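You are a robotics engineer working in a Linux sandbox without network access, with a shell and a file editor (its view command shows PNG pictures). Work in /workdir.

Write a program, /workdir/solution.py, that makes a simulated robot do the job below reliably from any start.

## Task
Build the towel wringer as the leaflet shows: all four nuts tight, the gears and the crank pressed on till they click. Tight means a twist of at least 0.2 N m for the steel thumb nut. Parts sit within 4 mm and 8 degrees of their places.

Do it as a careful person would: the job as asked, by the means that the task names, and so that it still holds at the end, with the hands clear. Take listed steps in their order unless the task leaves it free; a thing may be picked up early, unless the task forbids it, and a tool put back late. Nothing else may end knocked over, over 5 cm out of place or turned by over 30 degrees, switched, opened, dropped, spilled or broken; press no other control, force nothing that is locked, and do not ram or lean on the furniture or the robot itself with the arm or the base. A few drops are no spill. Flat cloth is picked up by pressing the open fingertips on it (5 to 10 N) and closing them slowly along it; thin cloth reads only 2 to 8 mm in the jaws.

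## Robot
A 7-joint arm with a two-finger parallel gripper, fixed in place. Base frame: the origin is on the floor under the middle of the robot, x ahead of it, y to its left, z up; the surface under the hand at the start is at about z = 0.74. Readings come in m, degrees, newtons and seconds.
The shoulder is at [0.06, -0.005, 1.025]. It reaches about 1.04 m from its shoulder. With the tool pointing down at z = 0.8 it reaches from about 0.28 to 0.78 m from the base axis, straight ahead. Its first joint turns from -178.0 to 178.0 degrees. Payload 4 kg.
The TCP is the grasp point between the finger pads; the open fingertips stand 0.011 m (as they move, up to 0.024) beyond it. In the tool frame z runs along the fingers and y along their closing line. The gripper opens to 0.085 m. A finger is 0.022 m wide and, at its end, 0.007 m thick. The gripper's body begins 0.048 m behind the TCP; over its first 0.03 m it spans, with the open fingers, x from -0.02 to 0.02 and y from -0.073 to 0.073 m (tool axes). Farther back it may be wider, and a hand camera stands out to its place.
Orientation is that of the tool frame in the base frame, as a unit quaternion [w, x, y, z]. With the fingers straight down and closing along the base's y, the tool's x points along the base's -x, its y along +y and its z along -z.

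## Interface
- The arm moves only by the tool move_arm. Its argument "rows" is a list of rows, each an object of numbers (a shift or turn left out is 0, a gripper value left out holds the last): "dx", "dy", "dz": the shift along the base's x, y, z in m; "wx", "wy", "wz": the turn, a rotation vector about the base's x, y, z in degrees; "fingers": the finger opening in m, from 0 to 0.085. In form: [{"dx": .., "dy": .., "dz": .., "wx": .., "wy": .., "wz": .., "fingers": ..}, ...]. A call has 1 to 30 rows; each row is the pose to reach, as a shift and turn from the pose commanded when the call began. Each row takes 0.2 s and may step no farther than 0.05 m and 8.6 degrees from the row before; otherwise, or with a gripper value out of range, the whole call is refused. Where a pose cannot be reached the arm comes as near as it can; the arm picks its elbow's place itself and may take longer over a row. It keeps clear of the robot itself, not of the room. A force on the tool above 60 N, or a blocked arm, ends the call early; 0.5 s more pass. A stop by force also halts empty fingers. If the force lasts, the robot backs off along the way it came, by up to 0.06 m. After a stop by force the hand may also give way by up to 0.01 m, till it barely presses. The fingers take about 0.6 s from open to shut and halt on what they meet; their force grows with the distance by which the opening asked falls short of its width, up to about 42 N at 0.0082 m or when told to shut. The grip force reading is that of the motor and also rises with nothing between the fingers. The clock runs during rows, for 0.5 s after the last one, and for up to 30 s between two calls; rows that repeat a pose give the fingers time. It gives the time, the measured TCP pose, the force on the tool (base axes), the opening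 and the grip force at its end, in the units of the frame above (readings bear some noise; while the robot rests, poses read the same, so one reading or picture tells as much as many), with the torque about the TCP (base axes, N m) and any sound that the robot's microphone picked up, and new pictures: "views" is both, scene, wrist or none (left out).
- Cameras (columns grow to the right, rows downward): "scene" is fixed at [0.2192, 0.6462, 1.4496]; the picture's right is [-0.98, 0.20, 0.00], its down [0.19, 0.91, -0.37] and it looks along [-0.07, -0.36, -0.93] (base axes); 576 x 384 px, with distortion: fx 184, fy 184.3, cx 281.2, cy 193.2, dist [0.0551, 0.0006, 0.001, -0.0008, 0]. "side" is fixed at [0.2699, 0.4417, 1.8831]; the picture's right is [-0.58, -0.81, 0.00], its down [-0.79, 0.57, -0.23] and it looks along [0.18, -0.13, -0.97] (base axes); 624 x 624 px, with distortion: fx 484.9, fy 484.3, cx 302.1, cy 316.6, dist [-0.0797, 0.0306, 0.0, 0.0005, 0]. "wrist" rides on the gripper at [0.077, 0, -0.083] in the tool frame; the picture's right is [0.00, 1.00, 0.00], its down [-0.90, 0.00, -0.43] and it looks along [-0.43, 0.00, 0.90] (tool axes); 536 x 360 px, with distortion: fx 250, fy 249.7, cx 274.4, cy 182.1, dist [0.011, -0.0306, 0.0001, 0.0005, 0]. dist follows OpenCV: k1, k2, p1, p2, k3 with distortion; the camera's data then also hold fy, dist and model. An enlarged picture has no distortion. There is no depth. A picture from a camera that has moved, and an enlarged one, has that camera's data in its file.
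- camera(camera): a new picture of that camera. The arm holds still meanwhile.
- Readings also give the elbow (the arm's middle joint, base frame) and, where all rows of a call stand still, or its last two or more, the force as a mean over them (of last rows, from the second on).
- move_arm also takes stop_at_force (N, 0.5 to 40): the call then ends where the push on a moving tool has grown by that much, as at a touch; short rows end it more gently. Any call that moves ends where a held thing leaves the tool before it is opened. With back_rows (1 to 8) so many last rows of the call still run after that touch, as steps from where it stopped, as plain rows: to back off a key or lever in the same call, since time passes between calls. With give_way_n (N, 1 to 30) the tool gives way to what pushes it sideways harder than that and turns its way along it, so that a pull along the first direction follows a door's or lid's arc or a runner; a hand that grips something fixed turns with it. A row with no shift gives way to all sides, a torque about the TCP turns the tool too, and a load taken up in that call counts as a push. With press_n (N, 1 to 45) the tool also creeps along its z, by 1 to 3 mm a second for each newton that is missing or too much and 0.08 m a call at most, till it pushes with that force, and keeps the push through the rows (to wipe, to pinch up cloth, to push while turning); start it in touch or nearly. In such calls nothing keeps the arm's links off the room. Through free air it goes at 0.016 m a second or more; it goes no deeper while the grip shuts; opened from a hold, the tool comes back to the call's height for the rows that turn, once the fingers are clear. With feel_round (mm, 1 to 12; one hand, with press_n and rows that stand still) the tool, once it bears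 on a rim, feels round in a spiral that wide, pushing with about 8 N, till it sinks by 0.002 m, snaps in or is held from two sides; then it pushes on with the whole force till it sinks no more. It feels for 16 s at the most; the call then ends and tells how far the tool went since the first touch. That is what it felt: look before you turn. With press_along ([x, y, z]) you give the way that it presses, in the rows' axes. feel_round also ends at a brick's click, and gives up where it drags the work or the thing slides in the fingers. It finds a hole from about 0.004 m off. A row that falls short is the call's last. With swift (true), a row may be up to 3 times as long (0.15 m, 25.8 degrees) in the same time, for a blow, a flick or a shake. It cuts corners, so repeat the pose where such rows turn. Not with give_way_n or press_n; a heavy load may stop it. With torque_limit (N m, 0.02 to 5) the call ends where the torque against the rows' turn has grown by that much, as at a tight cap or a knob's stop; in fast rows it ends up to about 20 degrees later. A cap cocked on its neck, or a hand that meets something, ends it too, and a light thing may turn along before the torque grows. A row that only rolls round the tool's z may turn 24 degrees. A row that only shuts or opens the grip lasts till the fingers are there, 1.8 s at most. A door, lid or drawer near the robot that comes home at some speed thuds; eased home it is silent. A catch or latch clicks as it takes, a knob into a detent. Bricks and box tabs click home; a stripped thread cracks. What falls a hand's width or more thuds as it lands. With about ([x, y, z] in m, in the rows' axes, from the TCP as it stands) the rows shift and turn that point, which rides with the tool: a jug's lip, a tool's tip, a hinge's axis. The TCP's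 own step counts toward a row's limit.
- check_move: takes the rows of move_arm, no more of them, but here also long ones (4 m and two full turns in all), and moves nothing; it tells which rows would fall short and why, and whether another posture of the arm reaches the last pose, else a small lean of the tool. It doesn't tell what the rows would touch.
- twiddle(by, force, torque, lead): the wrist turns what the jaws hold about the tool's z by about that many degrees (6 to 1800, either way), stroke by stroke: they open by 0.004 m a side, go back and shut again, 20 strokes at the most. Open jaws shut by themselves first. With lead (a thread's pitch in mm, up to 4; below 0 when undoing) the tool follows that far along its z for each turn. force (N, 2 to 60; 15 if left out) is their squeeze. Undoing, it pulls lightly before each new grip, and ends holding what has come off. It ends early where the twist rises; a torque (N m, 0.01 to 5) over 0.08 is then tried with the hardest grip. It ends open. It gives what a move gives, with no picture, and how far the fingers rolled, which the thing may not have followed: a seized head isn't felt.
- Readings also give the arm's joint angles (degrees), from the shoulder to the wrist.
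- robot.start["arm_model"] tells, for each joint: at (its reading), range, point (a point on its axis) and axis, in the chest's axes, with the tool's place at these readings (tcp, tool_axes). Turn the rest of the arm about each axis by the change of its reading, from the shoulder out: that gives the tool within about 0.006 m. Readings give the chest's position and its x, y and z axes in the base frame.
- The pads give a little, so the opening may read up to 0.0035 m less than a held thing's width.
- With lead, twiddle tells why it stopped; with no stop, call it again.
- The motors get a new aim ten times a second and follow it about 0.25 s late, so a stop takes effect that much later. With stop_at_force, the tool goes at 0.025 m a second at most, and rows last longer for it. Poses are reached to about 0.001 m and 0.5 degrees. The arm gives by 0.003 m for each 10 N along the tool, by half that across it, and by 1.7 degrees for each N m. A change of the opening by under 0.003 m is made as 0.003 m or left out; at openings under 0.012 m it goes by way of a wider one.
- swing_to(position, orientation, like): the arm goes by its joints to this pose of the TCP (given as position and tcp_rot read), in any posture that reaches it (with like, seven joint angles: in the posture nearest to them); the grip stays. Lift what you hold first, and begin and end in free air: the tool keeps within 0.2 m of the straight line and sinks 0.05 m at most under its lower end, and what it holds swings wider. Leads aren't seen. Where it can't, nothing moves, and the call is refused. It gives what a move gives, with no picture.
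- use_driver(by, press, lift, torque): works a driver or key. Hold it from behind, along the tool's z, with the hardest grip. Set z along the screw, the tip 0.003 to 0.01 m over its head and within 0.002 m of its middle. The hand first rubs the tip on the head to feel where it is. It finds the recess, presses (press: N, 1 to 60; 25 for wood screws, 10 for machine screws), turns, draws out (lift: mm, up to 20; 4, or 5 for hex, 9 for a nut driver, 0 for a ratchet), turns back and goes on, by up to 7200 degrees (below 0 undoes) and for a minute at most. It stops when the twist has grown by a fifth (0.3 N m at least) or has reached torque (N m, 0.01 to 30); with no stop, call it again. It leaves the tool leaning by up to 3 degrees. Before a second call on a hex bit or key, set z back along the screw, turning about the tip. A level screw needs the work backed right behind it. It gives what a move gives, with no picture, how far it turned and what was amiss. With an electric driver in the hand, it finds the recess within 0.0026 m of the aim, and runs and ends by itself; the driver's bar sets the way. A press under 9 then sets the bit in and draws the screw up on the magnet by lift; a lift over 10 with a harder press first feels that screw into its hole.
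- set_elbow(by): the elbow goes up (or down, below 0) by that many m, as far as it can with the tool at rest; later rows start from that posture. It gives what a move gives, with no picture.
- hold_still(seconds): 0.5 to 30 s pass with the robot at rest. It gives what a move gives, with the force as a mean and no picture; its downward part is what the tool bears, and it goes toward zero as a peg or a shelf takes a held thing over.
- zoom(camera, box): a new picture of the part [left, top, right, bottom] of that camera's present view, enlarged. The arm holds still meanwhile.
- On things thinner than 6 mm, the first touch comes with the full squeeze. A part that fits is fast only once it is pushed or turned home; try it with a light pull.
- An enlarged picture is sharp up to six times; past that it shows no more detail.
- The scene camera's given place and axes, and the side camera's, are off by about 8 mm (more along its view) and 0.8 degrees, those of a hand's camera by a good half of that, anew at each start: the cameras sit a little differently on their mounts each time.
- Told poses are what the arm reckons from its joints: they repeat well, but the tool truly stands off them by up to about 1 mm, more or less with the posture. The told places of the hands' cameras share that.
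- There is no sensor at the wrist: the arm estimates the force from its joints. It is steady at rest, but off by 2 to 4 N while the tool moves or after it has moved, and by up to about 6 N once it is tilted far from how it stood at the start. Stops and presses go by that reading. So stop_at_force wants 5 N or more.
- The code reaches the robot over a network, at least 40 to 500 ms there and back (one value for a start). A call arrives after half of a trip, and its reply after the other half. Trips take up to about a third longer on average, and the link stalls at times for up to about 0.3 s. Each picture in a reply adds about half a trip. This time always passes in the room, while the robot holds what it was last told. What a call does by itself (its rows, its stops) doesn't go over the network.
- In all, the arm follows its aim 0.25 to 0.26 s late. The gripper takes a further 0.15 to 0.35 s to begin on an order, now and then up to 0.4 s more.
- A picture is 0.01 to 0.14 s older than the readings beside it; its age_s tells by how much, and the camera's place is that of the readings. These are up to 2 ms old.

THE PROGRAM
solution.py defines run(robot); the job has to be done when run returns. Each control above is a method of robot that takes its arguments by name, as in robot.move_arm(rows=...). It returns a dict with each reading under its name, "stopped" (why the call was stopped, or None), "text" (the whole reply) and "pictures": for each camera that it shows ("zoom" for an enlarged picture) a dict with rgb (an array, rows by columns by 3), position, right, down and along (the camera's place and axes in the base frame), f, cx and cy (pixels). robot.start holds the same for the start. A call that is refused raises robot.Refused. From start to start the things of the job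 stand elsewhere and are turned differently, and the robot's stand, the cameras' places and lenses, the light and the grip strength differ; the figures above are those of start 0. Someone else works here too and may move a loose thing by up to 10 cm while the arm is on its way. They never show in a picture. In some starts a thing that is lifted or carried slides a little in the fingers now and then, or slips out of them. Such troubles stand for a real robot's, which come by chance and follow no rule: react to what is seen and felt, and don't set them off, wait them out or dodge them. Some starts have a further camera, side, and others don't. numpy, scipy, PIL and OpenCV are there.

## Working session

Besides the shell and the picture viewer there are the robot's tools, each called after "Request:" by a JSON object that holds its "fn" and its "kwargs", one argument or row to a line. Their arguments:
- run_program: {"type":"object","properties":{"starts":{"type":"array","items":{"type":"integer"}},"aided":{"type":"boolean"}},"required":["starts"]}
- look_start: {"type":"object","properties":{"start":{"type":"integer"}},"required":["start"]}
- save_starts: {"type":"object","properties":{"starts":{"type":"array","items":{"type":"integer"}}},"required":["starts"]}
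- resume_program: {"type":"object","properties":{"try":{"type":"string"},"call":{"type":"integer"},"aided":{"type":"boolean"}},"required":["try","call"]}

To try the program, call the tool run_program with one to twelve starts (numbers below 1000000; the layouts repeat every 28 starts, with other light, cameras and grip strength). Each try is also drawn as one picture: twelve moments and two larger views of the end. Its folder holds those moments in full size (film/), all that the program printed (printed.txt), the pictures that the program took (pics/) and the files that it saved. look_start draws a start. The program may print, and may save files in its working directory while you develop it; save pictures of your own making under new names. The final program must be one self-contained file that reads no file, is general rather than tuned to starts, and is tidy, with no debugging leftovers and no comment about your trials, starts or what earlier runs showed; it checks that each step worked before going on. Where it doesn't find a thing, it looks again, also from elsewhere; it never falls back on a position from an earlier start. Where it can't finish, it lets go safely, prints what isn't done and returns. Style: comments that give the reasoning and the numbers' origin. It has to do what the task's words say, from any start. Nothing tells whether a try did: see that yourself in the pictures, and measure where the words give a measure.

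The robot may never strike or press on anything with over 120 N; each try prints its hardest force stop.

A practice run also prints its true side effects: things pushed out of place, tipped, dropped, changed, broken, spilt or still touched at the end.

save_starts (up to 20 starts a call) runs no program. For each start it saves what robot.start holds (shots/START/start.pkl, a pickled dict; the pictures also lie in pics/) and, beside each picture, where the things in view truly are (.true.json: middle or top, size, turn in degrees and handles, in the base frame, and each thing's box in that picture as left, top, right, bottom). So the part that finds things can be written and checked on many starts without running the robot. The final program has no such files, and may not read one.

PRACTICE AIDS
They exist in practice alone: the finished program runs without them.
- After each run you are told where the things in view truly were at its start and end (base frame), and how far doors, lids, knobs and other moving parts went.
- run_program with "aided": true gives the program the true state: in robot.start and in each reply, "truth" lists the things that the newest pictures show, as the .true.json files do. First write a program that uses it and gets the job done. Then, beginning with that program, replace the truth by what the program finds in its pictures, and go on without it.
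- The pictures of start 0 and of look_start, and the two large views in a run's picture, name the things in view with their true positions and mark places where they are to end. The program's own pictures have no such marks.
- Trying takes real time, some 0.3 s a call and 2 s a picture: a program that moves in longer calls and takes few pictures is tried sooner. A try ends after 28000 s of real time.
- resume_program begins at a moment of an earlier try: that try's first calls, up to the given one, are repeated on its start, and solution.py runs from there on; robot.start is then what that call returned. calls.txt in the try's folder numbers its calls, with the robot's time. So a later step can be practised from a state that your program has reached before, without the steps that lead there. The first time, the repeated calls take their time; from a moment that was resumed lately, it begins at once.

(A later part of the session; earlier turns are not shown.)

```bash
cd /workdir && cat src/g_look.py src/h_work.py
```

```text
# ---------------------------------------------------------------------------------------------
# Getting about and finding things.
# ---------------------------------------------------------------------------------------------

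BUMP = 15                               # N; well over the drift of the force reading
BERTH = 18                              # mm that a fast move keeps from all things
FAINT = 0.22                            # edge support under which a thing is surely not there
PLAIN = 0.55                            # edge support that leaves no doubt


class Scout:
    """Moves the hand through free air, and keeps the scene up to date with the hand's camera."""

    def __init__(self, robot):
        self.robot, self.arm, self.scene = robot, Arm(robot), Scene()
        self.held, self.hold = None, None       # the thing in the fingers, and its pose there
        self.mount = np.eye(4)
        picture = robot.camera(camera="wrist")["pictures"]["wrist"]
        self.white = table_colour([picture["rgb"]])
        self.lens = View(picture, self.mount, self.white)
        self.camera = inv(self.arm.pose) @ self.lens.told

    def load(self, pose):
        return [(self.held.kind.shape, pose @ self.hold)] if self.held else []

    def clearance(self, pose, enough):
        """How far the hand and its load keep from all else at a pose, up to enough."""
        return self.scene.room(hand_bodies(pose, self.arm.opening) + self.load(pose), self.held,
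                               enough=enough)

    def passable(self, poses, margin):
        return all(self.clearance(pose, margin) >= margin for pose in poses)

    def sweeps_free(self, *postures, margin=BERTH):
        return all(self.passable(map(tool_pose, sweep(*leg)), margin)
                   for leg in zip(postures, postures[1:]))

    def open_to(self, opening):
        if not self.held and abs(opening - self.arm.opening) > 1.5:
            self.arm.grip(opening)

    def above(self, pose, joints, height, margin=BERTH):
        """A posture like joints at a height, with a free straight way to a pose; None if none."""
        tightest = self.clearance(pose, 2) - 1
        for option in raised(pose, height, np.sign(joints[5]) or 1):
            way = between(pose, tool_pose(option), 12)
            # The wrist's two rolls may trade against each other, but neither can go round.
            if (np.abs(option - joints).max() < 120 and self.passable(way[-1:], margin)
                    and self.passable(way, tightest)):
                return option
        return None

    def detour(self, starts, ends):
        """Postures from one of starts to one of ends, by way of a third that is ever farther off."""
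        dice = np.random.default_rng(0)
        for width in np.linspace(0.3, 1.5, 300) if starts and ends else ():
            start, end = dice.choice(starts), dice.choice(ends)
            via = (start + end) / 2 + width * dice.normal(size=7) * (10, 15, 0, 20, 30, 25, 40)
            if allowed(via) and via[3] > STRAIGHTEST_ELBOW and self.sweeps_free(start, via, end):
                return start, via, end
        raise Trouble("there is no free way")

    def route(self, goal, joints):
        """Postures, from above the tool to above a pose, between which the arm can swing freely."""
        ups, overs = [], []
        for height in self.scene.table + np.arange(70, 440, 30):
            for options, end in ((ups, (self.arm.aim, self.arm.joints)), (overs, (goal, joints))):
                option = self.above(*end, height)
                options += [] if option is None else [option]
            if ups and overs and self.sweeps_free(ups[-1], overs[-1]):
                return ups[-1], overs[-1]
        if overs and not ups:
            # The arm is in a posture of its own choosing, and has to swing out of that.
            for _ in range(8):
                if self.clearance(self.arm.aim, 70) < 70:
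                    self.ease(shift(z=30) @ self.arm.aim)
            ups = [self.arm.joints]
        return self.detour(ups, overs)

    def travel(self, goal):
        """Go up, over and down to a pose, no higher than the things on the way ask for."""
        arm, joints = self.arm, best_posture(goal)
        if joints is None:
            raise Trouble("a pose is out of reach")
        if np.abs(joints - arm.joints).max() < 30:
            if self.passable(between(arm.aim, goal, 12), 60):
                return self.freely(arm.move(goal))
            if self.passable(between(arm.aim, goal, 12), 3):
                return self.ease(goal)
        up, *onward = self.route(goal, joints)
        log("route", len(onward), tool_pose(up)[2, 3] - self.scene.table)
        if norm((tool_pose(up) - arm.aim)[:3, 3]) > 2:
            self.freely(arm.move(tool_pose(up), 20))
        # Where the elbow has wandered it is set right first, for which the hand may have to rise.
        for _ in range(4):
            if any(self.sweeps_free(arm.joints, end, margin=BERTH - 6) for end in (onward[0], up)):
                break
            arm.move(shift(z=30) @ arm.aim, 15)
        if not self.sweeps_free(arm.joints, onward[0], margin=BERTH - 6):
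            onward.insert(0, up)
        for joints in onward:
            self.freely(arm.swing(joints))
        if norm((goal - arm.aim)[:3, 3]) > 2:
            self.ease(goal)

    def ease(self, goal):
        """Go straight to a pose near things, slowly enough to stop at an unforeseen touch."""
        start = self.arm.aim
        stopped = self.arm.move(goal, 15, stop_at_force=BUMP)
        # The stop goes by the growth of the force, so a push could build up over short moves.
        if stopped or norm(self.arm.reply["wrist_force"]) > BUMP + 3:
            self.arm.move(between(self.arm.aim, start, 15)[0], 5)
            self.freely(stopped or "the hand bears on something")
        self.arm.trim()

    @staticmethod
    def freely(stopped):
        if stopped:
            raise Trouble(f"a move through free air ended early ({stopped})")

    def pixel_of(self, point):
        self.lens.pose = self.arm.pose @ self.camera @ self.mount
        self.lens.hand = hand_bodies(self.arm.pose, self.arm.opening)[:1]
        return self.lens.project(point)

    def picture(self, target=None, radius=0):
        """A new view; with a target, enlarged to radius mm round it (six times at most)."""
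        if target is None:
            picture = self.robot.camera(camera="wrist")["pictures"]["wrist"]
        else:
            middle, size = self.pixel_of(target), self.lens.size
            half = np.minimum(max(30, radius * self.lens.scale(target)) * size / size[1], size / 2)
            middle = np.clip(middle, half, size - half)
            box = np.r_[middle - half, middle + half].tolist()
            picture = self.robot.zoom(camera="wrist", box=box)["pictures"]["zoom"]
        view = View(picture, self.mount, self.white)
        view.hand = hand_bodies(self.arm.pose, self.arm.opening)[:1]
        return view

    def past(self, views, *left_out):
        """The views, knowing that all things but those left out may hide something."""
        for view in views:
            view.blockers = self.scene.bodies(*left_out)
        return views

    def overview(self, bearing, radius):
        """A look at the table from 440 mm above it, where the hand clears all that stands there."""
        eye = around_shoulder(np.clip(bearing, -88, 88), 410 + 0.29 * radius, self.scene.table + 440)
        return looking(eye, around_shoulder(bearing, radius, self.scene.table))

    def find_frame(self):
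        """Find the frame, and calibrate the camera's mount and the table's height on it."""
        guesses, pictures, rest = [], [], shift(z=self.scene.table)
        self.arm.grip(WIDE_OPEN)
        for bearing, enough in ((25, 0.55), (60, 0.3), (-10, 0.2), (-45, 0.12), (-75, 0.12)):
            self.freely(self.arm.swing(posture(self.overview(bearing, 520))))
            view = self.picture()
            pictures.append(view.rgb)
            view.white = self.white = table_colour(pictures)
            guesses += [(score * likeness([view], FRAME, pose), pose)
                        for score, pose in scan(view, FRAME, rest)]
            score, pose = max(guesses, key=first, default=(0, None))
            log("frame", score)
            if score > enough:
                break
        else:
            raise Trouble("the frame is not to be seen")
        middle = apply(pose, 110 * Z)
        bearing, radius = from_shoulder(middle)
        views, pad_views = [], []
        for aside, nearer, roll in ((24, 90, 0), (0, 80, 75), (0, 30, 0), (-24, 90, 0), (0, 80, -75)):
            eyes = [around_shoulder(bearing + share * aside, max(420, radius - nearer) + out,
                                    self.scene.table + 420)
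                    for share in (1, 0.7, 0.4) for out in (0, 30, 60, 90)]
            postures = [posture(looking(eye, middle, share * roll)) for share in (1, 0.6) for eye in eyes]
            joints = next((joints for joints in postures if joints is not None), None)
            if joints is not None:
                self.freely(self.arm.swing(joints))
                pad_views.append((self.picture(apply(self.arm.pose, -8 * Z), 40), self.arm.pose))
                pad_views[-1][0].hand = []
                views += [self.picture(apply(pose, (s * UPRIGHT_X, 0, 120)), 95) for s in SIDES]
        self.mount, pose = calibrate(views, FRAME.shape, pose, PAD_FACES, pad_views)
        pose, support = fit(views, FRAME.shape, pose, (1, 1, 0.1, 0.02, 0.02, 1), (1,))
        log("mount", self.mount[:3, 3], rotvec_of(self.mount), pose[:3, 3], heading(pose[:, 0]), support, len(views))
        if support < FRAME.sure:
            raise Trouble("the frame does not look as expected")
        self.scene.table, self.scene.frame = pose[2, 3], Thing(FRAME, pose)
        self.scene.things.append(self.scene.frame)

    def close_up(self, thing, views=(), doubt=ON_TABLE, reaches=(5, 3, 2, 1.2, 0.8)):
        """Fit a thing in a new enlarged view and the given ones: its pose, score and all views."""
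        kind = thing.kind
        views = self.past([*views, self.picture(thing.centre, kind.shape.radius + 6)], thing)
        if kind is CRANK:
            doubt = np.maximum(doubt, (0, 0, 0.7, 3, 3, 0))     # it lies on its hub and handle
        pose, _ = fit(views, kind.shape, thing.pose, doubt, reaches)
        _, support = fit(views[-1:], kind.shape, pose, doubt, ())
        log("close_up", kind.name, pose[:3, 3], (pose - thing.pose)[:3, 3], rotvec_of(pose @ inv(thing.pose)), "%.2f %.2f" % (support, likeness(views[-1:], kind, pose)))
        return pose, support, views

    def confirm(self, thing, stands):
        """Refine and score a guess in an enlarged view, from the stand that shows it best."""
        outline = apply(thing.pose, thing.kind.shape.corners)

        def merit(stand):
            return (stand[1].sees(outline, 10).mean() - norm(stand[1].eye - thing.centre) / 1500
                    + 0.03 * (norm((stand[0] - self.arm.pose)[:3, 3]) < 5))

        stand = max(stands, key=merit)[0]
        if norm((stand - self.arm.pose)[:3, 3]) > 5:
            self.travel(stand)
        thing.pose, support, views = self.close_up(thing)
        score = support * min(1, likeness(views, thing.kind, thing.pose) / 0.3)
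        if score > FAINT and thing.kind in SHAFT_ENDS:
            end, ways = SHAFT_ENDS[thing.kind], [thing.pose, thing.pose @ turn(180 * X)]
            shown = [fit([self.picture(apply(way, end.centre), 30)], end, way, [0.3] * 6, (1,))[1]
                     for way in ways]
            log("ends", np.array(shown))
            thing.pose = ways[int(np.argmax(shown))]
            score *= max(shown) > min(shown) + 0.1
        return score

    def search(self, kinds, stands, fallen=False):
        """Add to the scene those missing things of the kinds that the stands' views show."""
        scene = self.scene
        for kind in kinds:
            if len(scene.of(kind)) == kind.count:
                continue
            rests = [shift(z=scene.table) @ rest for rest in kind.laid + kind.rests * fallen]
            tried = []
            for hint, pose in candidates(self.past([view for _, view in stands]), kind, rests):
                thing = Thing(kind, pose)
                plain = sum(score > kind.sure + 0.1 for score, _ in tried)
                if hint < 0.15 or len(scene.of(kind)) + plain >= kind.count:
                    break
                near = [score for score, other in tried if norm(thing.centre - other.centre) < 15]
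                if scene.admits(thing) and len(near) < 2 and sum(near) < kind.sure + 0.1:
                    log("candidate", kind.name, "%.2f" % hint, thing.centre)
                    tried.append((hint if kind is LEAFLET else self.confirm(thing, stands), thing))
            for score, thing in sorted(tried, key=first, reverse=True):
                if score > kind.sure and len(scene.of(kind)) < kind.count and scene.admits(thing):
                    scene.things.append(thing)
                    if kind in FIXTURES and not fallen:
                        scene.fixtures.append((FIXTURES[kind], thing.pose))

    def look_from(self, places):
        """The stands (tool pose, view) of overviews at those (bearing, radius) that can be got at."""
        stands = []
        for pose in itertools.starmap(self.overview, places):
            if posture(pose) is not None and self.passable([pose], BERTH):
                self.travel(pose)
                self.open_to(WIDE_OPEN)
                view = self.picture()
                view.hand += self.load(self.arm.pose)
                stands.append((self.arm.pose, view))
        return stands

    def missing(self, kinds=KINDS):
        return [kind for kind in kinds if len(self.scene.of(kind)) < kind.count]

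    def survey(self, kinds=KINDS, fallen=False):
        """Look over the whole table for what is missing, then again from farther out."""
        bearing, _ = from_shoulder(self.scene.frame.centre)
        rounds = ([(aside, 420) for aside in (-66, -44, -22, 0, 22, 44)]
                  + [(aside, 700) for aside in (32, 10, -12, -36)],
                  [(aside, 620) for aside in (-55, -25, 0, 20)]
                  + [(aside, 350) for aside in (33, 11, -11, -33, -55)])
        for places in rounds:
            if self.missing(kinds):
                stands = self.look_from([(bearing + aside, out) for aside, out in places])
                self.search(kinds, stands, fallen)


# ---------------------------------------------------------------------------------------------
# Taking things and putting them down.
# ---------------------------------------------------------------------------------------------

TOUCH = 7       # N; the force reading is off by up to 4 N while the arm moves


class Handler(Scout):
    """Grips things, keeps track of how they sit in the fingers, and sets them on the table."""

    def __init__(self, robot):
        super().__init__(robot)
        self.grasp = self.pick = None       # how and where the held thing was taken
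        self.gripped = None     # the pose in the fingers that the held thing is expected to keep

    def feel(self, way, step, force=TOUCH):
        """Shift the tool by way, step mm a row, or till it touches; gives the mm left to go."""
        arm = self.arm
        end, left = arm.aim[:3, 3] + way, norm(way)
        for _ in range(4):
            before, stopped = left, arm.move(shift(*left * unit(way)) @ arm.aim, step,
                                             stop_at_force=force)
            left = (end - arm.pose[:3, 3]) @ unit(way)
            # The reading's drift can stop it too; only a real touch does so twice in one place.
            if not stopped or before - left < 1 or left < 2:
                break
            step = 1 if left < 10 else 2
        log("feel", way, "left %.1f" % left)
        return left

    def find_again(self, thing):
        """Look for a thing that is not where it was: nearby first, then all over the table."""
        bearing, radius = from_shoulder(thing.centre)
        self.scene.things.remove(thing)
        stands = self.look_from([(bearing + aside, np.clip(radius - 40, 400, 720))
                                 for aside in (12, -8)])
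        self.search([thing.kind], stands, fallen=True)
        self.survey([thing.kind], fallen=True)

    def check_place(self, thing):
        thing.pose, support, _ = self.close_up(thing)
        if support < 0.9 * thing.kind.sure:
            self.find_again(thing)

    def take(self, plan):
        """Grip a thing as planned and lift it, looking at it till the fingers stand round it."""
        arm, thing, grasp, pick = self.arm, plan.thing, plan.grasp, plan.pick
        thing.pose = pick.pose
        log("take", thing.kind.name, "%.1f" % plan.cost, thing.centre, grasp.pose[:3, 3], grasp.pose[:3, 2], plan.pick.play, plan.place.drop)

        def still_there(within):
            pose, support, _ = self.close_up(thing)
            if support < 0.75 * thing.kind.sure or norm((pose - thing.pose)[:3, 3]) > within:
                self.ease(thing.pose @ pick.tool @ shift(z=-55))
                self.find_again(thing)
                raise Trouble("it was no longer where it had been seen")
            thing.pose = pose

        self.open_to(grasp.width + pick.play)
        self.travel(thing.pose @ pick.tool @ shift(z=-55))
        still_there(7)
        tool = thing.pose @ pick.tool
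        self.ease(tool @ shift(z=-35))
        left = self.feel(35 * tool[:3, 2], 4)
        still_there(2.5 + thing.kind.shape.radius / 60)
        if left > 2.5:
            self.ease(tool @ shift(z=-55))
            raise Trouble("the fingers met something on their way to it")
        arm.grip(0)
        # The jaws centre it and square it up; along their faces it stays where it lay.
        off = apply(inv(arm.pose) @ thing.pose, grasp.point) - apply(inv(grasp.pose), grasp.point)
        self.held, self.grasp, self.pick = thing, grasp, pick
        self.hold = self.gripped = shift(*off * (1, 0, 1)) @ inv(grasp.pose)
        log("gripped", thing.kind.name, arm.opening, off)
        self.check_grip()
        self.feel(8 * Z, 2, 20)
        above = self.above(arm.aim, arm.joints, arm.aim[2, 3] + 30, 1)
        self.ease(tool @ shift(z=-55) if above is None else tool_pose(above))
        self.measure_hold()

    def holding(self):
        return self.held and -5 < self.arm.opening - self.grasp.width < 3

    def check_grip(self):
        if not self.holding():
            raise Trouble(f"the fingers read {self.arm.opening:.0f} mm, not {self.grasp.width:.0f}")

    def measure_hold(self):
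        """Look how the held thing sits in the fingers; gives the views, which show more besides."""
        self.check_grip()
        thing, shape, tool = self.held, self.held.kind.shape, self.arm.pose
        if shape.radius < 70:
            views = [self.picture(apply(tool @ self.hold, shape.centre), max(42, shape.radius + 5))]
        else:
            ends = apply(self.hold, np.outer(SIDES, 0.8 * shape.half * (shape.half > 70)))
            views = [self.picture(), self.picture(apply(tool, ends[np.argmax(ends[:, 0])]), 38)]
        self.past(views, thing)
        basis = tool @ shift(*apply(self.gripped, self.grasp.point))
        roll = 2 if thing.kind is BOARD else 0.3       # gripped aslant, a board may square itself up
        loose = min(1, 35 / shape.radius)       # the jaws square up long things well
        # One camera tells depth poorly, so the depth at which the thing was gripped holds, unless
        # the picture is clearly better explained by its having slid.
        pose, support = fit(views, shape, tool @ self.gripped, 
                            (1.2 * loose, 0.4, 0.01, roll, 0.4, 0.5 * loose), (2, 1.2, 0.8, 0.6), basis)
        # A slide goes downward along the pads' faces, and may tilt it about the closing line.
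        down = unit(-tool[2, :3] * (1, 0, 1))
        basis = basis @ from_axes(np.cross(Y, down), Y, down, 0 * Z)
        local, slides = inv(basis) @ tool @ self.gripped, []
        for far, tilt in itertools.product((0, 4, 9), (0, 4, -4, 10, -10, 20, -20)):
            slid, better = fit(views, shape, basis @ motion((0, 0, far, 0, tilt, 0)) @ local,
                               (0.3, 0.4, 3 if far else 0.01, roll, 4, 0.3), (4, 2.5, 1.5, 0.8), basis)
            change = inv(basis) @ slid @ inv(local)
            swung = np.radians(abs(rotvec_of(change)[1])) * shape.radius
            if change[2, 3] > -0.5 and max(change[2, 3], swung) > 2:
                slides.append((better, slid))
        better, slid = max(slides, key=first, default=(0, pose))
        log("hold", *[x for p, s in ((pose, support), (slid, better)) for d in [inv(basis) @ p @ inv(tool @ self.gripped) @ basis] for x in (d[:3, 3].round(1), rotvec_of(d).round(1), "%.2f" % s)], "SLID" * int(better > support + (0.2 if thing.kind is SPRING else 0.08)))
        # The spring's slanting coils mimic a tilt, so it takes stronger evidence.
        if better > support + (0.2 if thing.kind is SPRING else 0.08):
            pose, support, self.gripped = slid, better, inv(tool) @ slid
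        if support < FAINT:
            raise Trouble("it does not sit in the fingers as it should")
        self.hold, thing.pose = inv(tool) @ pose, pose
        return views

    def place_for(self, goal, seat=None):
        """The Station at goal for the thing as it now sits in the fingers, or None."""
        grasp = self.grasp._replace(pose=inv(self.gripped))
        reached = reaches(likes(self.held.kind, goal), grasp)
        return next(places_of(self.scene, self.held, grasp, reached, seat), (0, None))[1]

    def has_slid(self):
        change = self.gripped @ self.grasp.pose
        return norm(rotvec_of(change)) > 3 or norm(change[:3, 3]) > 4

    def let_go(self, play):
        self.arm.grip(max(self.grasp.width, self.arm.opening) + play)
        self.held.pose, self.held = self.arm.pose @ self.hold, None

    def put_down(self, place=None):
        """Set the held thing down: at a planned place, else where it lay or where there is room."""
        thing, corners = self.held, self.held.kind.shape.corners
        if place is None or self.has_slid():
            goals = itertools.chain([(place or self.pick).pose],
                                    stopovers(self.scene, thing, thing.kind.rests))
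            place = next(filter(None, map(self.place_for, goals)), None)
        # If the hand can't level it, it goes back the way it came, and its old place levels it.
        place = place._replace(tool=inv(self.hold)) if place else self.pick
        tool = place.pose @ place.tool
        sag = max(0, apply(place.pose, corners)[:, 2].min() - apply(tool @ self.hold, corners)[:, 2].min())
        self.travel(shift(z=30 + sag) @ tool)
        self.ease(shift(z=10 + sag) @ tool)
        self.feel(-(10.5 + sag) * Z, 1.5, TOUCH if sag < 1 else BUMP)
        self.let_go(place.play)
        self.ease(shift(z=40) @ self.arm.aim)
        thing.pose = place.pose
        self.check_place(thing)
```

```bash
cd /workdir && cat src/i_build.py
```

```text
# ---------------------------------------------------------------------------------------------
# Building the wringer.
# ---------------------------------------------------------------------------------------------

PITCH = 1.0     # mm; the studs are M6
TIGHT = 0.3     # N m: the 0.2 that is asked for, and the 0.1 by which the torque reading wavers
STROKE = 264    # degrees of one turning stroke, well inside the last joint's range


class Fitter(Handler):
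    """Builds the parts in, checking each by eye, by feel and by ear."""

    def __init__(self, robot):
        super().__init__(robot)
        self.filled = {}        # the part that has been put into each seat

    def measure_frame(self, views, near):
        """Refine the frame's pose, above all near a point; tells whether it seems to be there."""
        frame = self.scene.frame
        self.past(views, frame)

        def fitted(way):
            pose, support = fit(views, FRAME.shape, frame.pose @ shift(*way),
                                (1.2, 1.2, 0.4, 0.001, 0.001, 0.15), (3, 2, 1.2, 0.7), shift(*near))
            return shift(z=frame.pose[2, 3]) @ levelled(pose), support - 0.08 * any(way)

        pose, support = fitted(0 * X)
        if support < PLAIN - 0.05:
            pose, support = max(map(fitted, 3 * np.array([0 * X, X, -X, Y, -Y])), key=itemgetter(1))
        shown = sum(len(match.points) for match in matches_of(views, FRAME.shape, pose, 1))
        log("frame", *[x for d in [shift(*-near) @ pose @ inv(frame.pose) @ shift(*near)] for x in (d[:2, 3], rotvec_of(d)[2:])], "%.2f" % support, shown)
        # The arm's own error is about 1 mm; more than that is believed of a clear view only.
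        if support > PLAIN - 0.03 or support > 0.44 and norm(apply(pose @ inv(frame.pose), near) - near) < 1:
            self.scene.move(frame, pose)
        return shown < 30 or support > FRAME.sure

    def find_frame_again(self):
        scene, frame, before = self.scene, self.scene.frame, self.scene.frame.pose
        bearing, radius = from_shoulder(frame.centre)
        places = [(bearing + aside, radius) for aside in (14, -14)]
        views = [view for _, view in self.look_from(places)]

        def fitted(guess):
            scene.move(frame, guess)
            return fit(self.past(views, frame, self.held), FRAME.shape, guess, ON_TABLE, (6, 4, 2, 1.5))

        guesses = [pose for view in views for _, pose in scan(view, FRAME, shift(z=scene.table))]
        best = max((fitted(max(likes(FRAME, guess), key=lambda like: like[:, 0] @ before[:, 0]))
                    for guess in [before] + guesses), key=itemgetter(1))
        # Its many parallel edges can hold a fit a few mm beside the truth, so each fit is tried
        # again from round about.
        for step in 2 * [*np.eye(6)[[0, 1, 5]], *-np.eye(6)[[0, 1, 5]]]:
            if best[1] < PLAIN:
                best = max(best, fitted(best[0] @ motion(step * (8, 8, 0, 0, 0, 4))), key=itemgetter(1))
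        pose, support = best
        log("frame again", (pose - before)[:3, 3], rotvec_of(pose @ inv(before)), support)
        scene.move(frame, pose if support > FRAME.sure else before)
        if support <= FRAME.sure:
            raise Trouble("the frame is not to be seen")
        views = [self.picture(apply(pose, (s * UPRIGHT_X, 0, 120)), 95)
                 for place in places[::-1] if self.look_from([place]) for s in SIDES]
        pose, support = fit(self.past(views, frame, self.held), FRAME.shape, pose,
                            (2, 2, 0.4, 0.001, 0.001, 1), (4, 3, 2, 1.2, 0.8))
        log("frame fine", (pose - frame.pose)[:3, 3], rotvec_of(pose @ inv(frame.pose)), support)
        scene.move(frame, shift(z=before[2, 3]) @ levelled(pose))

    def slide_frame(self, way):
        """Grip the frame, slide it through the given poses and look where it has come to stand."""
        arm, frame = self.arm, self.scene.frame
        steps = [pose @ inv(way[0]) for pose in way]
        grip = inv(frame.pose) @ way[0] @ frame_grip(way)
        self.open_to(WIDE_OPEN)
        self.travel(frame.pose @ grip @ shift(z=-60))
        for _ in range(2):
            if not self.measure_frame([self.picture()], arm.pose[:3, 3]):
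                return self.find_frame_again()
            self.ease(frame.pose @ grip @ shift(z=-15))
        if self.feel(-15 * Z, 2) > 1.5:
            raise Trouble("the fingers met something on their way to the frame")
        arm.grip(0)
        if abs(arm.opening - FRAME_GRASP.width) < 3:
            tools = [step @ arm.aim for step in steps]
            arm.follow([pose for start, end in zip(tools, tools[1:])
                        for pose in between(start, end, 2, 0.6)])       # faster, it slips from the grip
            self.scene.move(frame, shift(z=frame.pose[2, 3]) @ levelled(arm.pose @ inv(grip)))
        arm.grip(WIDE_OPEN)
        self.ease(arm.aim @ shift(z=-70))
        self.find_frame_again()

    def set_frame_handy(self):
        """Settle which end gets the gears; where neither can be worked at, slide the frame."""
        scene, frame = self.scene, self.scene.frame
        for _ in range(10):
            for spare, pose in itertools.product((40, 20, 0), likes(FRAME, frame.pose)):
                if handy(scene, pose, spare):
                    return scene.move(frame, pose)      # what is in by now is alike end for end
            way, blocking = plan_slide(scene)
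            log("slide", (way[-1] - way[0])[:3, 3], rotvec_of(way[-1] @ inv(way[0])), [t.kind.name for t in blocking])
            if blocking:
                self.clear_away(blocking[0], [(BUILT, pose) for pose in way[::2]])
            else:
                self.slide_frame(way)
        raise Trouble("the frame could not be brought within reach")

    def clear_away(self, thing, taken):
        """Put a thing somewhere else than where the bodies taken are going to be."""
        crowded = copy.copy(self.scene)
        crowded.fixtures = crowded.fixtures + taken
        for pose in stopovers(crowded, thing, thing.kind.laid[::-1]):
            plan = plan_move(self.scene, thing, thing.pose, pose)
            if plan:
                self.take(plan)
                return self.put_down(plan.place)
        raise Trouble(f"a {thing.kind.name} is in the frame's way")

    def draw_near(self, boards):
        """Hook a board by its far edge and draw it to the near end of its rack; tells if it did."""
        arm, scene = self.arm, self.scene
        board = min(boards, key=lambda board: from_shoulder(board.centre)[1])
        board.pose = max(likes(BOARD, board.pose), key=lambda like: like[:3, 1] @ (board.centre - SHOULDER))
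        pull = max([-apply(inv(board.pose), pose[:3, 3])[1]
                    for shape, pose in scene.fixtures if shape is FIXTURES[BOARD]], default=0)
        for lean, along in itertools.product(range(25, 56, 5), (0, 25, -25)) if pull > 15 else ():
            # The fingertips' lower edges go 6 mm below its top, their sides 5 mm beyond its edge.
            hook = (shift(along, 27 + 6 * np.tan(np.radians(lean)), 2) @ turn(lean * X)
                    @ from_axes(Y, X, -Z, 0 * Z) @ shift(11, 0, -fingertip(WIDE_OPEN)))
            way = [shift(0, -back, up) @ hook for back, up in ((0, 40), (0, 0), (pull + 5, 0))]
            joints = best_posture(board.pose @ way[0])
            self.open_to(WIDE_OPEN)
            if follows(joints, board.pose @ way) and joints[3] > 20 and self.passable(board.pose @ way[:2], 1):
                log("draw", lean, along, pull)
                self.travel(board.pose @ way[0])
                board.pose = self.close_up(board)[0]
                self.ease(board.pose @ shift(z=-25) @ way[0])
                if self.feel(-15 * Z, 2) < 2.5:
                    self.feel(-(pull + 5) * board.pose[:3, 1], 4, BUMP)
                    board.pose = board.pose @ shift(y=5 + apply(inv(board.pose), arm.pose[:3, 3])[1] - hook[1, 3])
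                self.ease(shift(*10 * board.pose[:3, 1] + 40 * Z) @ arm.aim)
                self.check_place(board)
                return True
        return False

    def fetch(self, seat):
        """Get a part for a seat into the fingers, by way of the table if need be: its Station."""
        scene, kind = self.scene, seat.kind
        goal = scene.frame.pose @ seat.pose
        for _ in range(4):
            if all(thing.built_in is not None for thing in scene.of(kind)):
                self.survey([kind], fallen=True)
            loose = [thing for thing in scene.of(kind) if thing.built_in is None]
            if not loose:
                raise Trouble("it is nowhere to be seen")
            plans = [plan_move(scene, thing, thing.pose, goal, seat) for thing in loose]
            plan = min(filter(None, plans), key=first, default=None)
            # A board that the jaws reach only aslant is better drawn nearer, where there is room.
            if kind is BOARD and (not plan or abs(plan.grasp.pose[2, 1]) > 0.1) and self.draw_near(loose):
                continue
            if plan:
                self.take(plan)
                return plan.place
            plan = next(filter(None, (plan_stopover(scene, thing, seat) for thing in loose)), None)
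            if not plan:
                break
            log("stopover", plan.place.pose[:3, 3])
            self.take(plan)
            self.put_down(plan.place)
        raise Trouble("the hand can't get a fitting grip on it")

    def height(self, seat, pose):
        """How far out of its seat a part at this pose is."""
        return (inv(self.scene.frame.pose) @ pose - seat.pose)[:3, 3] @ seat.out

    def line_up(self, seat, place):
        """Bring the held part before its seat, judging both in the same pictures: its Station."""
        frame = self.scene.frame
        home = inv(frame.pose) @ place.pose

        def tool_at(before):
            return frame.pose @ shift(*(seat.entry + before) * seat.out) @ home @ inv(self.hold)

        # A nut hides its stud, so it is held beside it for the looks.
        aside = shift(-24 * (seat.kind is NUT))
        looks, sought = [12, 5], False
        while looks:
            if self.has_slid():
                place = self.place_for(frame.pose @ seat.pose, seat)
                if not place:
                    raise Trouble("it has slid too far in the fingers")
                home = inv(frame.pose) @ place.pose
            change = inv(self.arm.aim) @ tool_at(12)
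            if norm(change[:3, 3]) > 30 or norm(rotvec_of(change)) > 10:
                self.travel(tool_at(30))
            self.ease(tool_at(looks.pop(0)) @ aside)
            near = apply(frame.pose @ home, seat.kind.shape.centre)
            if not self.measure_frame(self.measure_hold(), near) and not sought:
                self.find_frame_again()
                looks, sought = [12, 5], True
        self.ease(tool_at(3))
        return place

    def slide_in(self, seat, end):
        """Push the held part along its way till it is end mm from home; tells if it got there."""
        arm, out = self.arm, self.scene.frame.pose[:3, :3] @ seat.out

        def height():
            return self.height(seat, arm.pose @ self.hold)

        for _ in range(3):
            # Slowly where it may catch, faster in between, and slowly again at the end.
            for mark, step in ((seat.entry - 6, 1), (end + 5, 3), (end, 1)):
                if end <= mark < height() - 0.5 and self.feel((mark - height()) * out, step) > 2.5:
                    break
            log("slid to %.1f of %.1f" % (height(), end))
            if height() < end + 3.5:
                return True
            early = height() - seat.entry
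            if early > 1.2:
                # It stands out of the fingers farther than was thought, which also misled the eye.
                self.hold = self.gripped = shift(*-early * out @ arm.pose[:3, :3]) @ self.gripped
                return False
            before = height()
            arm.follow([arm.aim] * 3, press_n=8, feel_round=3, press_along=(-out).tolist())
            log("FELT to %.1f" % height())
            if height() > before - 1.5:
                break
        return False

    def press_on(self, out):
        """Press harder and harder till it clicks; from about 30 N on, the frame would slide."""
        for force in (10, 14, 18, 22, 27):
            self.arm.follow([self.arm.aim] * 10, press_n=force, press_along=(-out).tolist())
            if "snap" in self.arm.heard or "click" in self.arm.heard:
                return True
        return False

    def insert(self, seat, place):
        """Put the held part into its seat and let go of it."""
        arm, thing, frame = self.arm, self.held, self.scene.frame
        for _ in range(3):
            place = self.line_up(seat, place)
            out, arm.heard = frame.pose[:3, :3] @ seat.out, ""
            # A part that is not dropped is aimed a little past its place, so that it is felt to bear.
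            there = self.slide_in(seat, place.drop or seat.thread - 1.5)
            height = self.height(seat, arm.pose @ self.hold)
            if seat.kind in (GEAR, CRANK):
                there = height < 8 and self.press_on(out)
            elif height < seat.entry - 40:
                there = True        # so deep in its guides, it settles best once it is let go
            if there:
                break
            self.check_grip()
            self.feel((seat.entry + 12 - height) * out, 3, 20)
        else:
            raise Trouble("it does not go in")
        self.let_go(place.play)
        thing.built_in = min(likes(seat.kind, seat.pose),
                             key=lambda like: norm(rotvec_of(inv(frame.pose @ like) @ thing.pose)))
        thing.pose, self.filled[seat] = frame.pose @ thing.built_in, thing
        if not seat.thread:
            self.ease(shift(*45 * out) @ arm.aim)

    def unseat(self, seat, pose=None):
        """Count a seat's part as loose again: at a pose, or wherever it is found."""
        thing = self.filled.pop(seat)
        thing.built_in = None
        if pose is None:
            self.find_again(thing)
        else:
            thing.pose = pose
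        raise Trouble("it is not in its place")

    def screw_down(self, seat, nut):
        """Run a nut down its stud in long strokes, then try it with the torque."""
        arm, frame = self.arm, self.scene.frame
        upright = turn(from_shoulder(nut.centre)[0] * Z) @ FINGERS_DOWN
        opening, left = GRASPS[NUT][0].width + 9, seat.thread

        def tool_at(roll):
            # The fingertips end 3.5 mm above the nut's foot, which keeps them off the bridge.
            foot = apply(frame.pose @ seat.pose, left * Z)[2]
            return shift(*nut.pose[:2, 3], foot + 3.5 + fingertip(24)) @ upright @ turn(roll * Z)

        def roll(by, opening, **options):
            return arm.follow([arm.aim @ turn(angle * Z) for angle in
                               (*np.linspace(0, by, int(abs(by) / 22.1) + 2), by)], opening, **options)

        def go_to(angle):
            self.freely(roll(angle - rotvec_of(inv(upright) @ arm.aim)[2], opening))
            self.ease(tool_at(angle))

        def measure():
            # Two looks from opposite sides give its axis and its height.
            nut.pose, views = frame.pose @ seat.pose @ shift(z=left), []
            for angle in (90, -90):
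                self.freely(roll(angle - rotvec_of(inv(upright) @ arm.aim)[2], opening))
                views.append(self.picture(nut.centre, 25))
            nut.pose, support = fit(self.past(views, nut), NUT.shape, nut.pose,
                                    (1.5, 1.5, 3, 0.1, 0.1, 0.1), (4, 3, 2, 1.2, 0.8))
            log("nut at", (inv(frame.pose @ seat.pose) @ nut.pose)[:3, 3], support)
            if support < 0.75 * NUT.sure or norm((inv(frame.pose @ seat.pose) @ nut.pose)[:2, 3]) > 3:
                self.unseat(seat)
            return self.height(seat, nut.pose)

        if norm((tool_at(0) - arm.aim)[:3, 3]) > 15:
            self.open_to(opening)
            self.travel(tool_at(0))
        left = measure()
        for _ in range(4):
            for _ in range(int(max(left + 0.3, 0) / PITCH * 360 / STROKE) + 1):
                left = max(0, left - PITCH * STROKE / 360)
                go_to(-STROKE / 2)
                if roll(STROKE, 0, torque_limit=1.5 * TIGHT) and left < 1.5:
                    break
            go_to(-90)
            tight = arm.call("twiddle", by=360, torque=TIGHT, lead=PITCH)
            go_to(90)
            left = measure()
            if tight and left < 1.5:
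                return self.ease(shift(z=30) @ arm.aim)
        raise Trouble("it does not get tight")

    def inspect(self, seat, thing):
        """Make sure that a part sits in its place, from up to three sides where it shows well."""
        arm, frame, shape = self.arm, self.scene.frame, thing.kind.shape

        def merit(pose, joints):
            self.lens.pose, self.lens.hand = pose @ CAMERA, hand_bodies(pose, arm.opening)[:1]
            seen = self.past([self.lens], thing)[0].sees(self.lens.trace(thing.kind.rough, thing.pose)[0])
            return min(seen.mean(), 0.6) - np.abs(joints - arm.joints).max() / 600

        options = [(merit(arm.aim, arm.joints) + 0.1, arm.aim)]
        for side, slope, roll in itertools.product(range(0, 360, 30), (40, 60, 80), (0, 60, -60)):
            way = (frame.pose @ turn(side * Z) @ turn(-slope * Y))[:3, 0]
            pose = looking(thing.centre + (235 + shape.radius / 2) * way, thing.centre, roll)
            if posture(pose) is not None:
                options.append((merit(pose, posture(pose)), pose))
        views, home = [], thing.pose
        for _, stand in sorted(options, key=first, reverse=True):
            sight = thing.centre - apply(stand, CAMERA[:3, 3])
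            if len(views) == 3 or any(angle_between(sight, thing.centre - view.eye) < 25 for view in views):
                continue
            if stand is not arm.aim:
                if not self.passable([stand], 20):
                    continue
                self.travel(stand)
            pose, support, (view,) = self.close_up(thing, (), (1, 1, 2, 1, 1, 1), (3, 2, 1.2, 0.8))
            # The task allows 4 mm and 8 degrees.
            if (support > thing.kind.sure and norm((pose - home)[:3, 3]) < 3.8
                    and norm(rotvec_of(pose @ inv(home))) < 6):
                return
            views.append(view)
        # It may have stuck somewhere on its way in.
        out = frame.pose[:3, :3] @ seat.out
        # A long part may also hang by one end, with the other one down.
        guesses = [shift(*height * out) @ turn(side * np.degrees(height / 90) * frame.pose[:3, 1],
                                               thing.centre) @ home
                   for height in range(0, seat.entry + 4, 3)
                   for side in (0, *SIDES * (shape.radius > 100 and 0 < height < 20))]
        pose, support = max((fit(views, shape, guess, (2, 2, 3, 4, 4, 4), (4, 3, 2, 1.2))
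                             for guess in guesses), key=itemgetter(1))
        log("NOT SEATED", (pose - home)[:3, 3], rotvec_of(pose @ inv(home)), support)
        self.unseat(seat, pose if support > thing.kind.sure else None)

    def build_in(self, seat):
        if seat not in self.filled:
            self.insert(seat, self.fetch(seat))
        (self.screw_down if seat.thread else self.inspect)(seat, self.filled[seat])

    def recover(self):
        """After a trouble: have the fingers empty, and know where the part is that they held."""
        thing = self.held
        if thing:
            self.arm.grip(0)
            if self.holding():
                return self.put_down()
            self.let_go(8)
            self.find_again(thing)

    def persist(self, step, *arguments):
        """Do a step, starting it afresh after a trouble."""
        for left in range(5, -1, -1):
            try:
                self.recover()
                return step(*arguments)
            except Trouble as trouble:
                log("TROUBLE", trouble)
                if not left:
                    raise

    def look_round(self):
        scene = self.scene
        if not scene.frame:
            self.find_frame()
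        self.survey()
        scene.fence()
        log("missing", [kind.name for kind in self.missing()])

    def stand_clear(self):
        self.travel(self.overview(from_shoulder(self.arm.pose[:3, 3])[0], 450))


def run(robot):
    fitter = Fitter(robot)
    steps = [(f"fitting the {seat.kind.name}", fitter.build_in, seat) for seat in SEATS]
    # The pan goes in before the frame is slid, since it lies where the frame may have to go.
    steps[:1] = [("finding the kit", fitter.look_round), steps[0],
                 ("setting the frame within reach", fitter.set_frame_handy)]
    try:
        while steps:
            fitter.persist(*steps[0][1:])
            steps.pop(0)
        print("The wringer is built.")
    except Trouble as trouble:
        print(f"Gave up on {steps[0][0]}: {trouble}.")
        print("Not done: " + ", ".join(step[0] for step in steps) + ".")
    try:
        fitter.persist(fitter.stand_clear)
    except Trouble as trouble:
        print(f"The hand could not be brought clear: {trouble}.")
```

```bash
cd /workdir && cat lg.sh ev.sh ed.py dev.py pk.py holds.py; ls runs | tail -15; ls runs/032_start66 | head -40
```

```text
# usage: lg.sh run [start] : compact log
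d=$(ls -d /workdir/runs/$(printf %03d $1)_start${2:-*} | head -1)
sed -E "s/ q \[[^]]*\]//; s/move_arm/mv/; s/'stop_at_force'/saf/; s/\{'rows': /{/; s/\{'like': [^}]*\}//; s/.mean force.: \[[^]]*\]//; s/; the commanded pose is now the measured one.*//; s/the force on the tool changed.*/touch/; s/ +/ /g" $d/log.txt | cut -c1-${W:-200}
# usage: ev.sh run : events per start
for d in /workdir/runs/$(printf %03d $1)_start*; do echo "#### $(basename $d) $(grep -c SLID $d/log.txt) slid"; awk '/^== checkpoint/{last=$3} /^take /{n=$2" "$3} /TROUBLE|NOT SEATED|SLID|FELT|ALL DONE|Error|^slide|frame again|crack|thud|left the tool|missing \[.+\]|REFUSED/{l=$0; gsub(/ +/," ",l); if(l~/left the tool/) l=$1" "$2" LEFT THE TOOL"; if(l~/REFUSED/) l=$1" "$2" REFUSED"; if($0~/thud/) l=l" THUD"; if($0~/crack/) l=$1" CRACK"; print "  "NR" >"last" ("n") "substr(l,1,120)}' $d/log.txt; done
def sub(f,*pairs):
    p='/workdir/src/'+f if not f.startswith('/') else f
    import glob
    p=glob.glob(p+'*')[0];s=open(p).read()
    for a,b in zip(pairs[::2],pairs[1::2]):
        if isinstance(a,tuple):
            i=s.index(a[0]);j=s.index(a[1],i) if a[1] else len(s);s=s[:i]+b+s[j:]
        else:
            assert s.count(a)==1,(s.count(a),a);s=s.replace(a,b)
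    open(p,'w').write(s)
from pk import *
import time
for f in sorted(glob.glob('/workdir/src/*.py')): exec(compile(open(f).read(),f,'exec'))
np.set_printoptions(precision=2,suppress=True,linewidth=200)
def tool(c):
    T=shift(*c['p']*1000);T[:3,:3]=c['R'];return T
def draw(v,items,sc=1,col=(255,0,255),im=None):
    if im is None: im=cv2.resize(gam(v.rgb),None,fx=sc,fy=sc,interpolation=cv2.INTER_CUBIC)
    for sh,T in items:
        P,px,_=v.trace(sh,T)
        for p in px[v.sees(P)]:
            x,y=np.round((p+.5)*sc-.5).astype(int);im[y,x]=col
            if sc>1: im[y,x+1]=col
    return im
exec(open('/workdir/devhead.py').read().replace("open('log.txt','w')","sys.stdout"))
def state(run,start,tag): return load_state(open(rundir(run,start)+'/state_%s.txt'%tag).read().split()[1],None)
import sys,glob,pickle,os,numpy as np,cv2
def rundir(run,start=None): return sorted(glob.glob(f'/workdir/runs/{int(run):03d}_start'+('*' if start is None else str(start))))[0]
def load(run,i,start=None): return pickle.load(open(rundir(run,start)+f'/c{i:03d}.pkl','rb'))
def sheet(ims,cols,out='m.jpg',sc=1,labels=None):
    if os.path.exists(out):os.remove(out)
    h=max(i.shape[0] for i in ims);w=max(i.shape[1] for i in ims);L=[]
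    for k,i in enumerate(ims):
        m=np.zeros((h,w,3),'u1');m[:i.shape[0],:i.shape[1]]=i
        if sc!=1:m=cv2.resize(m,None,fx=sc,fy=sc,interpolation=cv2.INTER_AREA if sc<1 else cv2.INTER_CUBIC)
        if labels is not None:cv2.putText(m,str(labels[k]),(3,14),0,.5,(255,255,0),1)
        L.append(m)
    L+=[L[0]*0]*(-len(L)%cols)
    cv2.imwrite(out,np.vstack([np.hstack(L[i:i+cols]) for i in range(0,len(L),cols)])[...,::-1],[1,93])
def gam(i,g=.7): return (255*(i/255)**g).astype('u1')
def pics(run,start):
    d=rundir(run,start);M=pickle.load(open(d+'/meta.pkl','rb'))
    F=sorted([f for f in glob.glob(d+'/pics/*.png') if ('wrist' in f or 'zoom' in f)],key=lambda f:int(os.path.basename(f).split('_')[0]))[-len(M):]
    class P(dict):
        def __missing__(s,k):
            if k!='rgb':raise KeyError(k)
            return cv2.imread(s['file'])[...,::-1].copy()
    return [P(m,file=f) for m,f in zip(M,F)]
exec(open('/workdir/dev.py').read())
import re
def vecs(l): return [np.array(x.split(),float) for x in re.findall(r'\[([^]]*)\]',l)]
def replay(run,start,names=None,keep=None):
    global log
    P=pics(run,start);w=state(run,start,'survey');L=open(rundir(run,start)+'/log.txt').read().split('\n');ps=[];out=[]
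    w.past=lambda v,*a:v;old=log;log=lambda *a:out.append(a)
    def measure(ps):
        class A: pose=tool(P[ps[0]]);opening=P[ps[0]]['width']*1000;reply={'grasp_force':35}
        w.arm=A;it=iter(ps)
        def picture(*a):
            v=View(P[next(it)],w.mount,w.white);v.hand=hand_bodies(A.pose,A.opening)[:1];return v
        w.picture=picture;out.clear()
        try: vs=w.measure_hold()
        except Trouble as e: vs=None
        return out[0] if out else None,vs
    for l in L:
        if l.startswith('take '):
            name=re.match(r'take ([a-z ]+) ',l)[1];v=vecs(l);k=NAMED[name]
            g=min(GRASPS[k],key=lambda g:norm(g.pose[:3,3]-v[1])+20*norm(g.pose[:3,2]-v[2]))
            gs=[h for h in GRASPS[k] if norm(h.pose[:3,2:]-g.pose[:3,2:])<1e-6]
        if l.startswith('gripped '): off=vecs(l)[0];fresh=True
        m=re.search(r' pic (\d+)',l)
        if m: ps.append(int(m[1]));continue
        if l.startswith('hold ') and (not names or name in names):
            def setup(g): w.held=Thing(k,np.eye(4));w.grasp=g;w.hold=w.gripped=shift(*off*(1,0,1))@inv(g.pose)
            if fresh:
                def sup(g):
                    setup(g);c=P[ps[0]];v=View(c,w.mount,w.white);v.hand=hand_bodies(tool(c),c['width']*1000)[:1]
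                    return fit([v],k.shape,tool(c)@w.hold,(1,1,3,.3,.3,.3),(3,2,1))[1]
                setup(max(gs,key=sup));fresh=False;g0=w.gripped
            t0=time.time();o,vs=measure(ps);c=P[ps[0]];T=tool(c)
            cen=apply(T@w.hold,k.shape.centre);cz=apply(T@w.hold,k.shape.corners)[:,2]
            t=min(c['truth'] or [],key=lambda t:norm(np.array(t['centre'])*1000-cen),default=None)
            err='' if t is None or norm(np.array(t['centre'])*1000-cen)>30 else 'err %s span %.0f'%(np.round(cen-np.array(t['centre'])*1000,1),np.ptp(cz)-1000*np.ptp(t['foot_top_z']))
            print(start,c['call'],name[:9],*(o[1:] if o else ()),err,'%.1fs'%(time.time()-t0))
            if keep is not None: keep.append((c['call'],vs,k,T@w.hold))
        ps=[]
    log=old
if sys.argv[0].endswith('holds.py'):
    for s in sys.argv[2:]: replay(int(sys.argv[1]),int(s),os.environ.get('K','').split(',') if os.environ.get('K') else None)
031_start33
031_start43
031_start45
032_start52
032_start54
032_start56
032_start57
032_start60
032_start61
032_start63
032_start64
032_start66
032_start68
032_start71
032_start76
calls.txt
film
film.png
log.txt
meta.pkl
pics
printed.txt
solution.py
state_handy.txt
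state_s0.txt
state_s1.txt
state_s10.txt
state_s11.txt
state_s12.txt
state_s2.txt
state_s3.txt
state_s4.txt
state_s5.txt
state_s6.txt
state_s7.txt
state_s8.txt
state_s9.txt
state_survey.txt
```

```bash
cd /workdir && grep -n -v '^  #' runs/032_start66/log.txt | grep -n -E 'frame|slide|FELT|TROUBLE|checkpoint|slid to' | cut -c1-160 | head -120
```

```text
1:5:frame 0.412653
2:8:frame 0.412653
73:165:== checkpoint survey call 92 real 712
84:194:frame [-0.66  0.05] [0.01] 0.54 230
86:199:frame [ 0.08 -0.03] [0.05] 0.59 202
89:205:slid to -0.2 of -1.5
91:210:== checkpoint s0 call 119 real 808
92:211:slide [ -24.07 -106.6     0.  ] [ 0.  0. 55.] ['thumb nut']
103:240:slide [ -24.07 -106.6     0.  ] [ 0.  0. 55.] []
105:247:frame [0.   1.79] [0.02] 0.59 687
106:250:frame [-0.24 -0.28] [0.02] 0.60 649
109:268:frame again [ 3.96  1.37 -0.  ] [ 0.   -0.    2.08] 0.4100106036972873
110:277:frame fine [-0.67  0.13 -0.64] [ 0.   -0.   -0.02] 0.3302369222611048
111:278:== checkpoint handy call 167 real 1038
122:304:frame [-0.33  0.21] [0.04] 0.36 198
124:308:frame [-0.86  0.44] [0.] 0.36 180
126:313:slid to 88.2 of 16.0
127:315:FELT to 8.0
128:316:slid to 8.0 of 16.0
131:325:== checkpoint s1 call 194 real 1144
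142:353:frame [ 1.39 -1.12] [-0.02] 0.51 192
144:357:frame [ 1.61 -1.16] [-0.] 0.55 166
148:365:slid to 15.6 of 16.0
151:374:== checkpoint s2 call 223 real 1234
162:402:frame [-1.77  0.64] [-0.67] 0.41 539
164:407:frame [-1.81  0.77] [-0.69] 0.42 455
168:415:slid to 4.0 of -1.5
169:417:FELT to -0.1
171:420:slid to -0.1 of -1.5
173:425:== checkpoint s3 call 252 real 1342
184:455:frame [-1.09 -0.34] [-0.13] 0.50 377
186:460:frame [-1.07 -0.26] [-0.12] 0.50 366
188:465:slid to 13.6 of -1.5
189:467:FELT to 0.4
191:470:slid to 0.4 of -1.5
193:475:== checkpoint s4 call 282 real 1430
210:522:frame [-1.81  3.64] [-0.08] 0.39 339
212:527:frame [-1.42  3.9 ] [-0.17] 0.49 280
214:532:slid to 13.8 of -1.5
215:534:FELT to 1.0
217:537:slid to 0.8 of -1.5
219:542:== checkpoint s5 call 323 real 1567
230:572:frame [-0.83 -0.29] [-0.17] 0.53 516
232:577:frame [-0.59 -0.15] [-0.21] 0.55 542
236:586:slid to 0.3 of -1.5
238:591:== checkpoint s6 call 353 real 1660
249:619:frame [-3.67  3.73] [-0.19] 0.57 157
251:623:frame [-0.11  0.15] [-0.1] 0.63 127
254:629:slid to 5.8 of 6.0
256:635:== checkpoint s7 call 379 real 1733
267:661:frame [-0.29  0.59] [0.05] 0.43 144
269:665:frame [ 3.46 -1.29] [-0.09] 0.42 129
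271:670:slid to 14.7 of 6.0
272:672:FELT to 14.8
275:678:frame [ 3.78 -1.2 ] [-0.01] 0.41 131
277:682:frame [0.57 0.7 ] [-0.02] 0.43 130
279:687:slid to 14.3 of 6.0
280:689:FELT to 14.4
283:695:frame [ 3.56 -0.79] [-0.05] 0.42 133
285:699:frame [-0.1   0.92] [-0.] 0.44 129
287:704:slid to 14.6 of 6.0
288:706:FELT to 14.6
290:709:TROUBLE it does not go in
303:746:frame [0.42 0.71] [0.05] 0.44 148
305:750:frame [0.4  1.12] [-0.03] 0.44 126
307:755:slid to 14.3 of 6.0
308:757:FELT to 14.2
311:763:frame [0.7  0.77] [-0.06] 0.43 128
313:767:frame [0.35 0.95] [-0.02] 0.44 129
315:772:slid to 14.2 of 6.0
316:774:FELT to 14.3
319:780:frame [0.81 0.74] [-0.02] 0.43 128
321:784:frame [1.12 0.6 ] [-0.05] 0.42 133
323:789:slid to 14.3 of 6.0
324:791:FELT to 14.2
326:794:TROUBLE it does not go in
339:831:frame [0.24 1.11] [0.06] 0.44 147
341:835:frame [ 3.26 -0.55] [0.02] 0.43 129
343:840:slid to 14.6 of 6.0
344:842:FELT to 3.2
345:843:slid to 3.2 of 6.0
352:862:== checkpoint s8 call 510 real 2337
363:888:frame [ 0.44 -0.68] [-0.02] 0.62 120
365:892:frame [0.03 0.11] [-0.01] 0.65 106
369:900:slid to -0.4 of -1.5
371:905:== checkpoint s9 call 534 real 2395
382:933:frame [ 3.78 -0.3 ] [-0.01] 0.44 111
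384:937:frame [ 5.47 -2.05] [-0.01] 0.51 115
386:942:slid to 9.8 of -1.5
387:944:FELT to 9.0
390:950:frame [ 5.5 -2. ] [0.] 0.54 101
392:954:frame [ 0.82 -0.45] [-0.01] 0.66 110
394:959:slid to 9.2 of -1.5
395:961:FELT to -0.1
397:964:slid to -0.2 of -1.5
401:974:== checkpoint s10 call 573 real 2552
412:1001:frame [-0.53 -1.32] [-0.04] 0.68 76
414:1006:frame [0.24 0.1 ] [0.02] 0.64 77
416:1011:slid to 21.9 of -1.5
417:1013:FELT to -0.8
419:1016:slid to -0.8 of -1.5
424:1028:== checkpoint s11 call 604 real 2624
435:1052:frame [-2.32  3.99] [-0.01] 0.24 74
436:1057:frame again [-4.73  4.98 -0.  ] [-0.    0.    0.79] 0.43151836066669386
437:1066:frame fine [ 1.29 -0.65 -0.18] [-0.   -0.    0.06] 0.2957643267431213
439:1071:frame [-0.43  0.31] [0.12] 0.40 45
441:1075:frame [-3.8  -0.26] [-0.] 0.42 42
443:1080:slid to 13.7 of 4.5
444:1082:FELT to 7.4
446:1085:slid to 7.3 of 4.5
449:1130:== checkpoint s12 call 681 real 2959
452:1135:TROUBLE there is no free way
455:1138:TROUBLE there is no free way
458:1141:TROUBLE there is no free way
461:1144:TROUBLE there is no free way
464:1147:TROUBLE there is no free way
467:1150:TROUBLE there is no free way
470:1153:    w.persist(w.build_in,SEATS[i]);checkpoint(w,'s%d'%i)
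```

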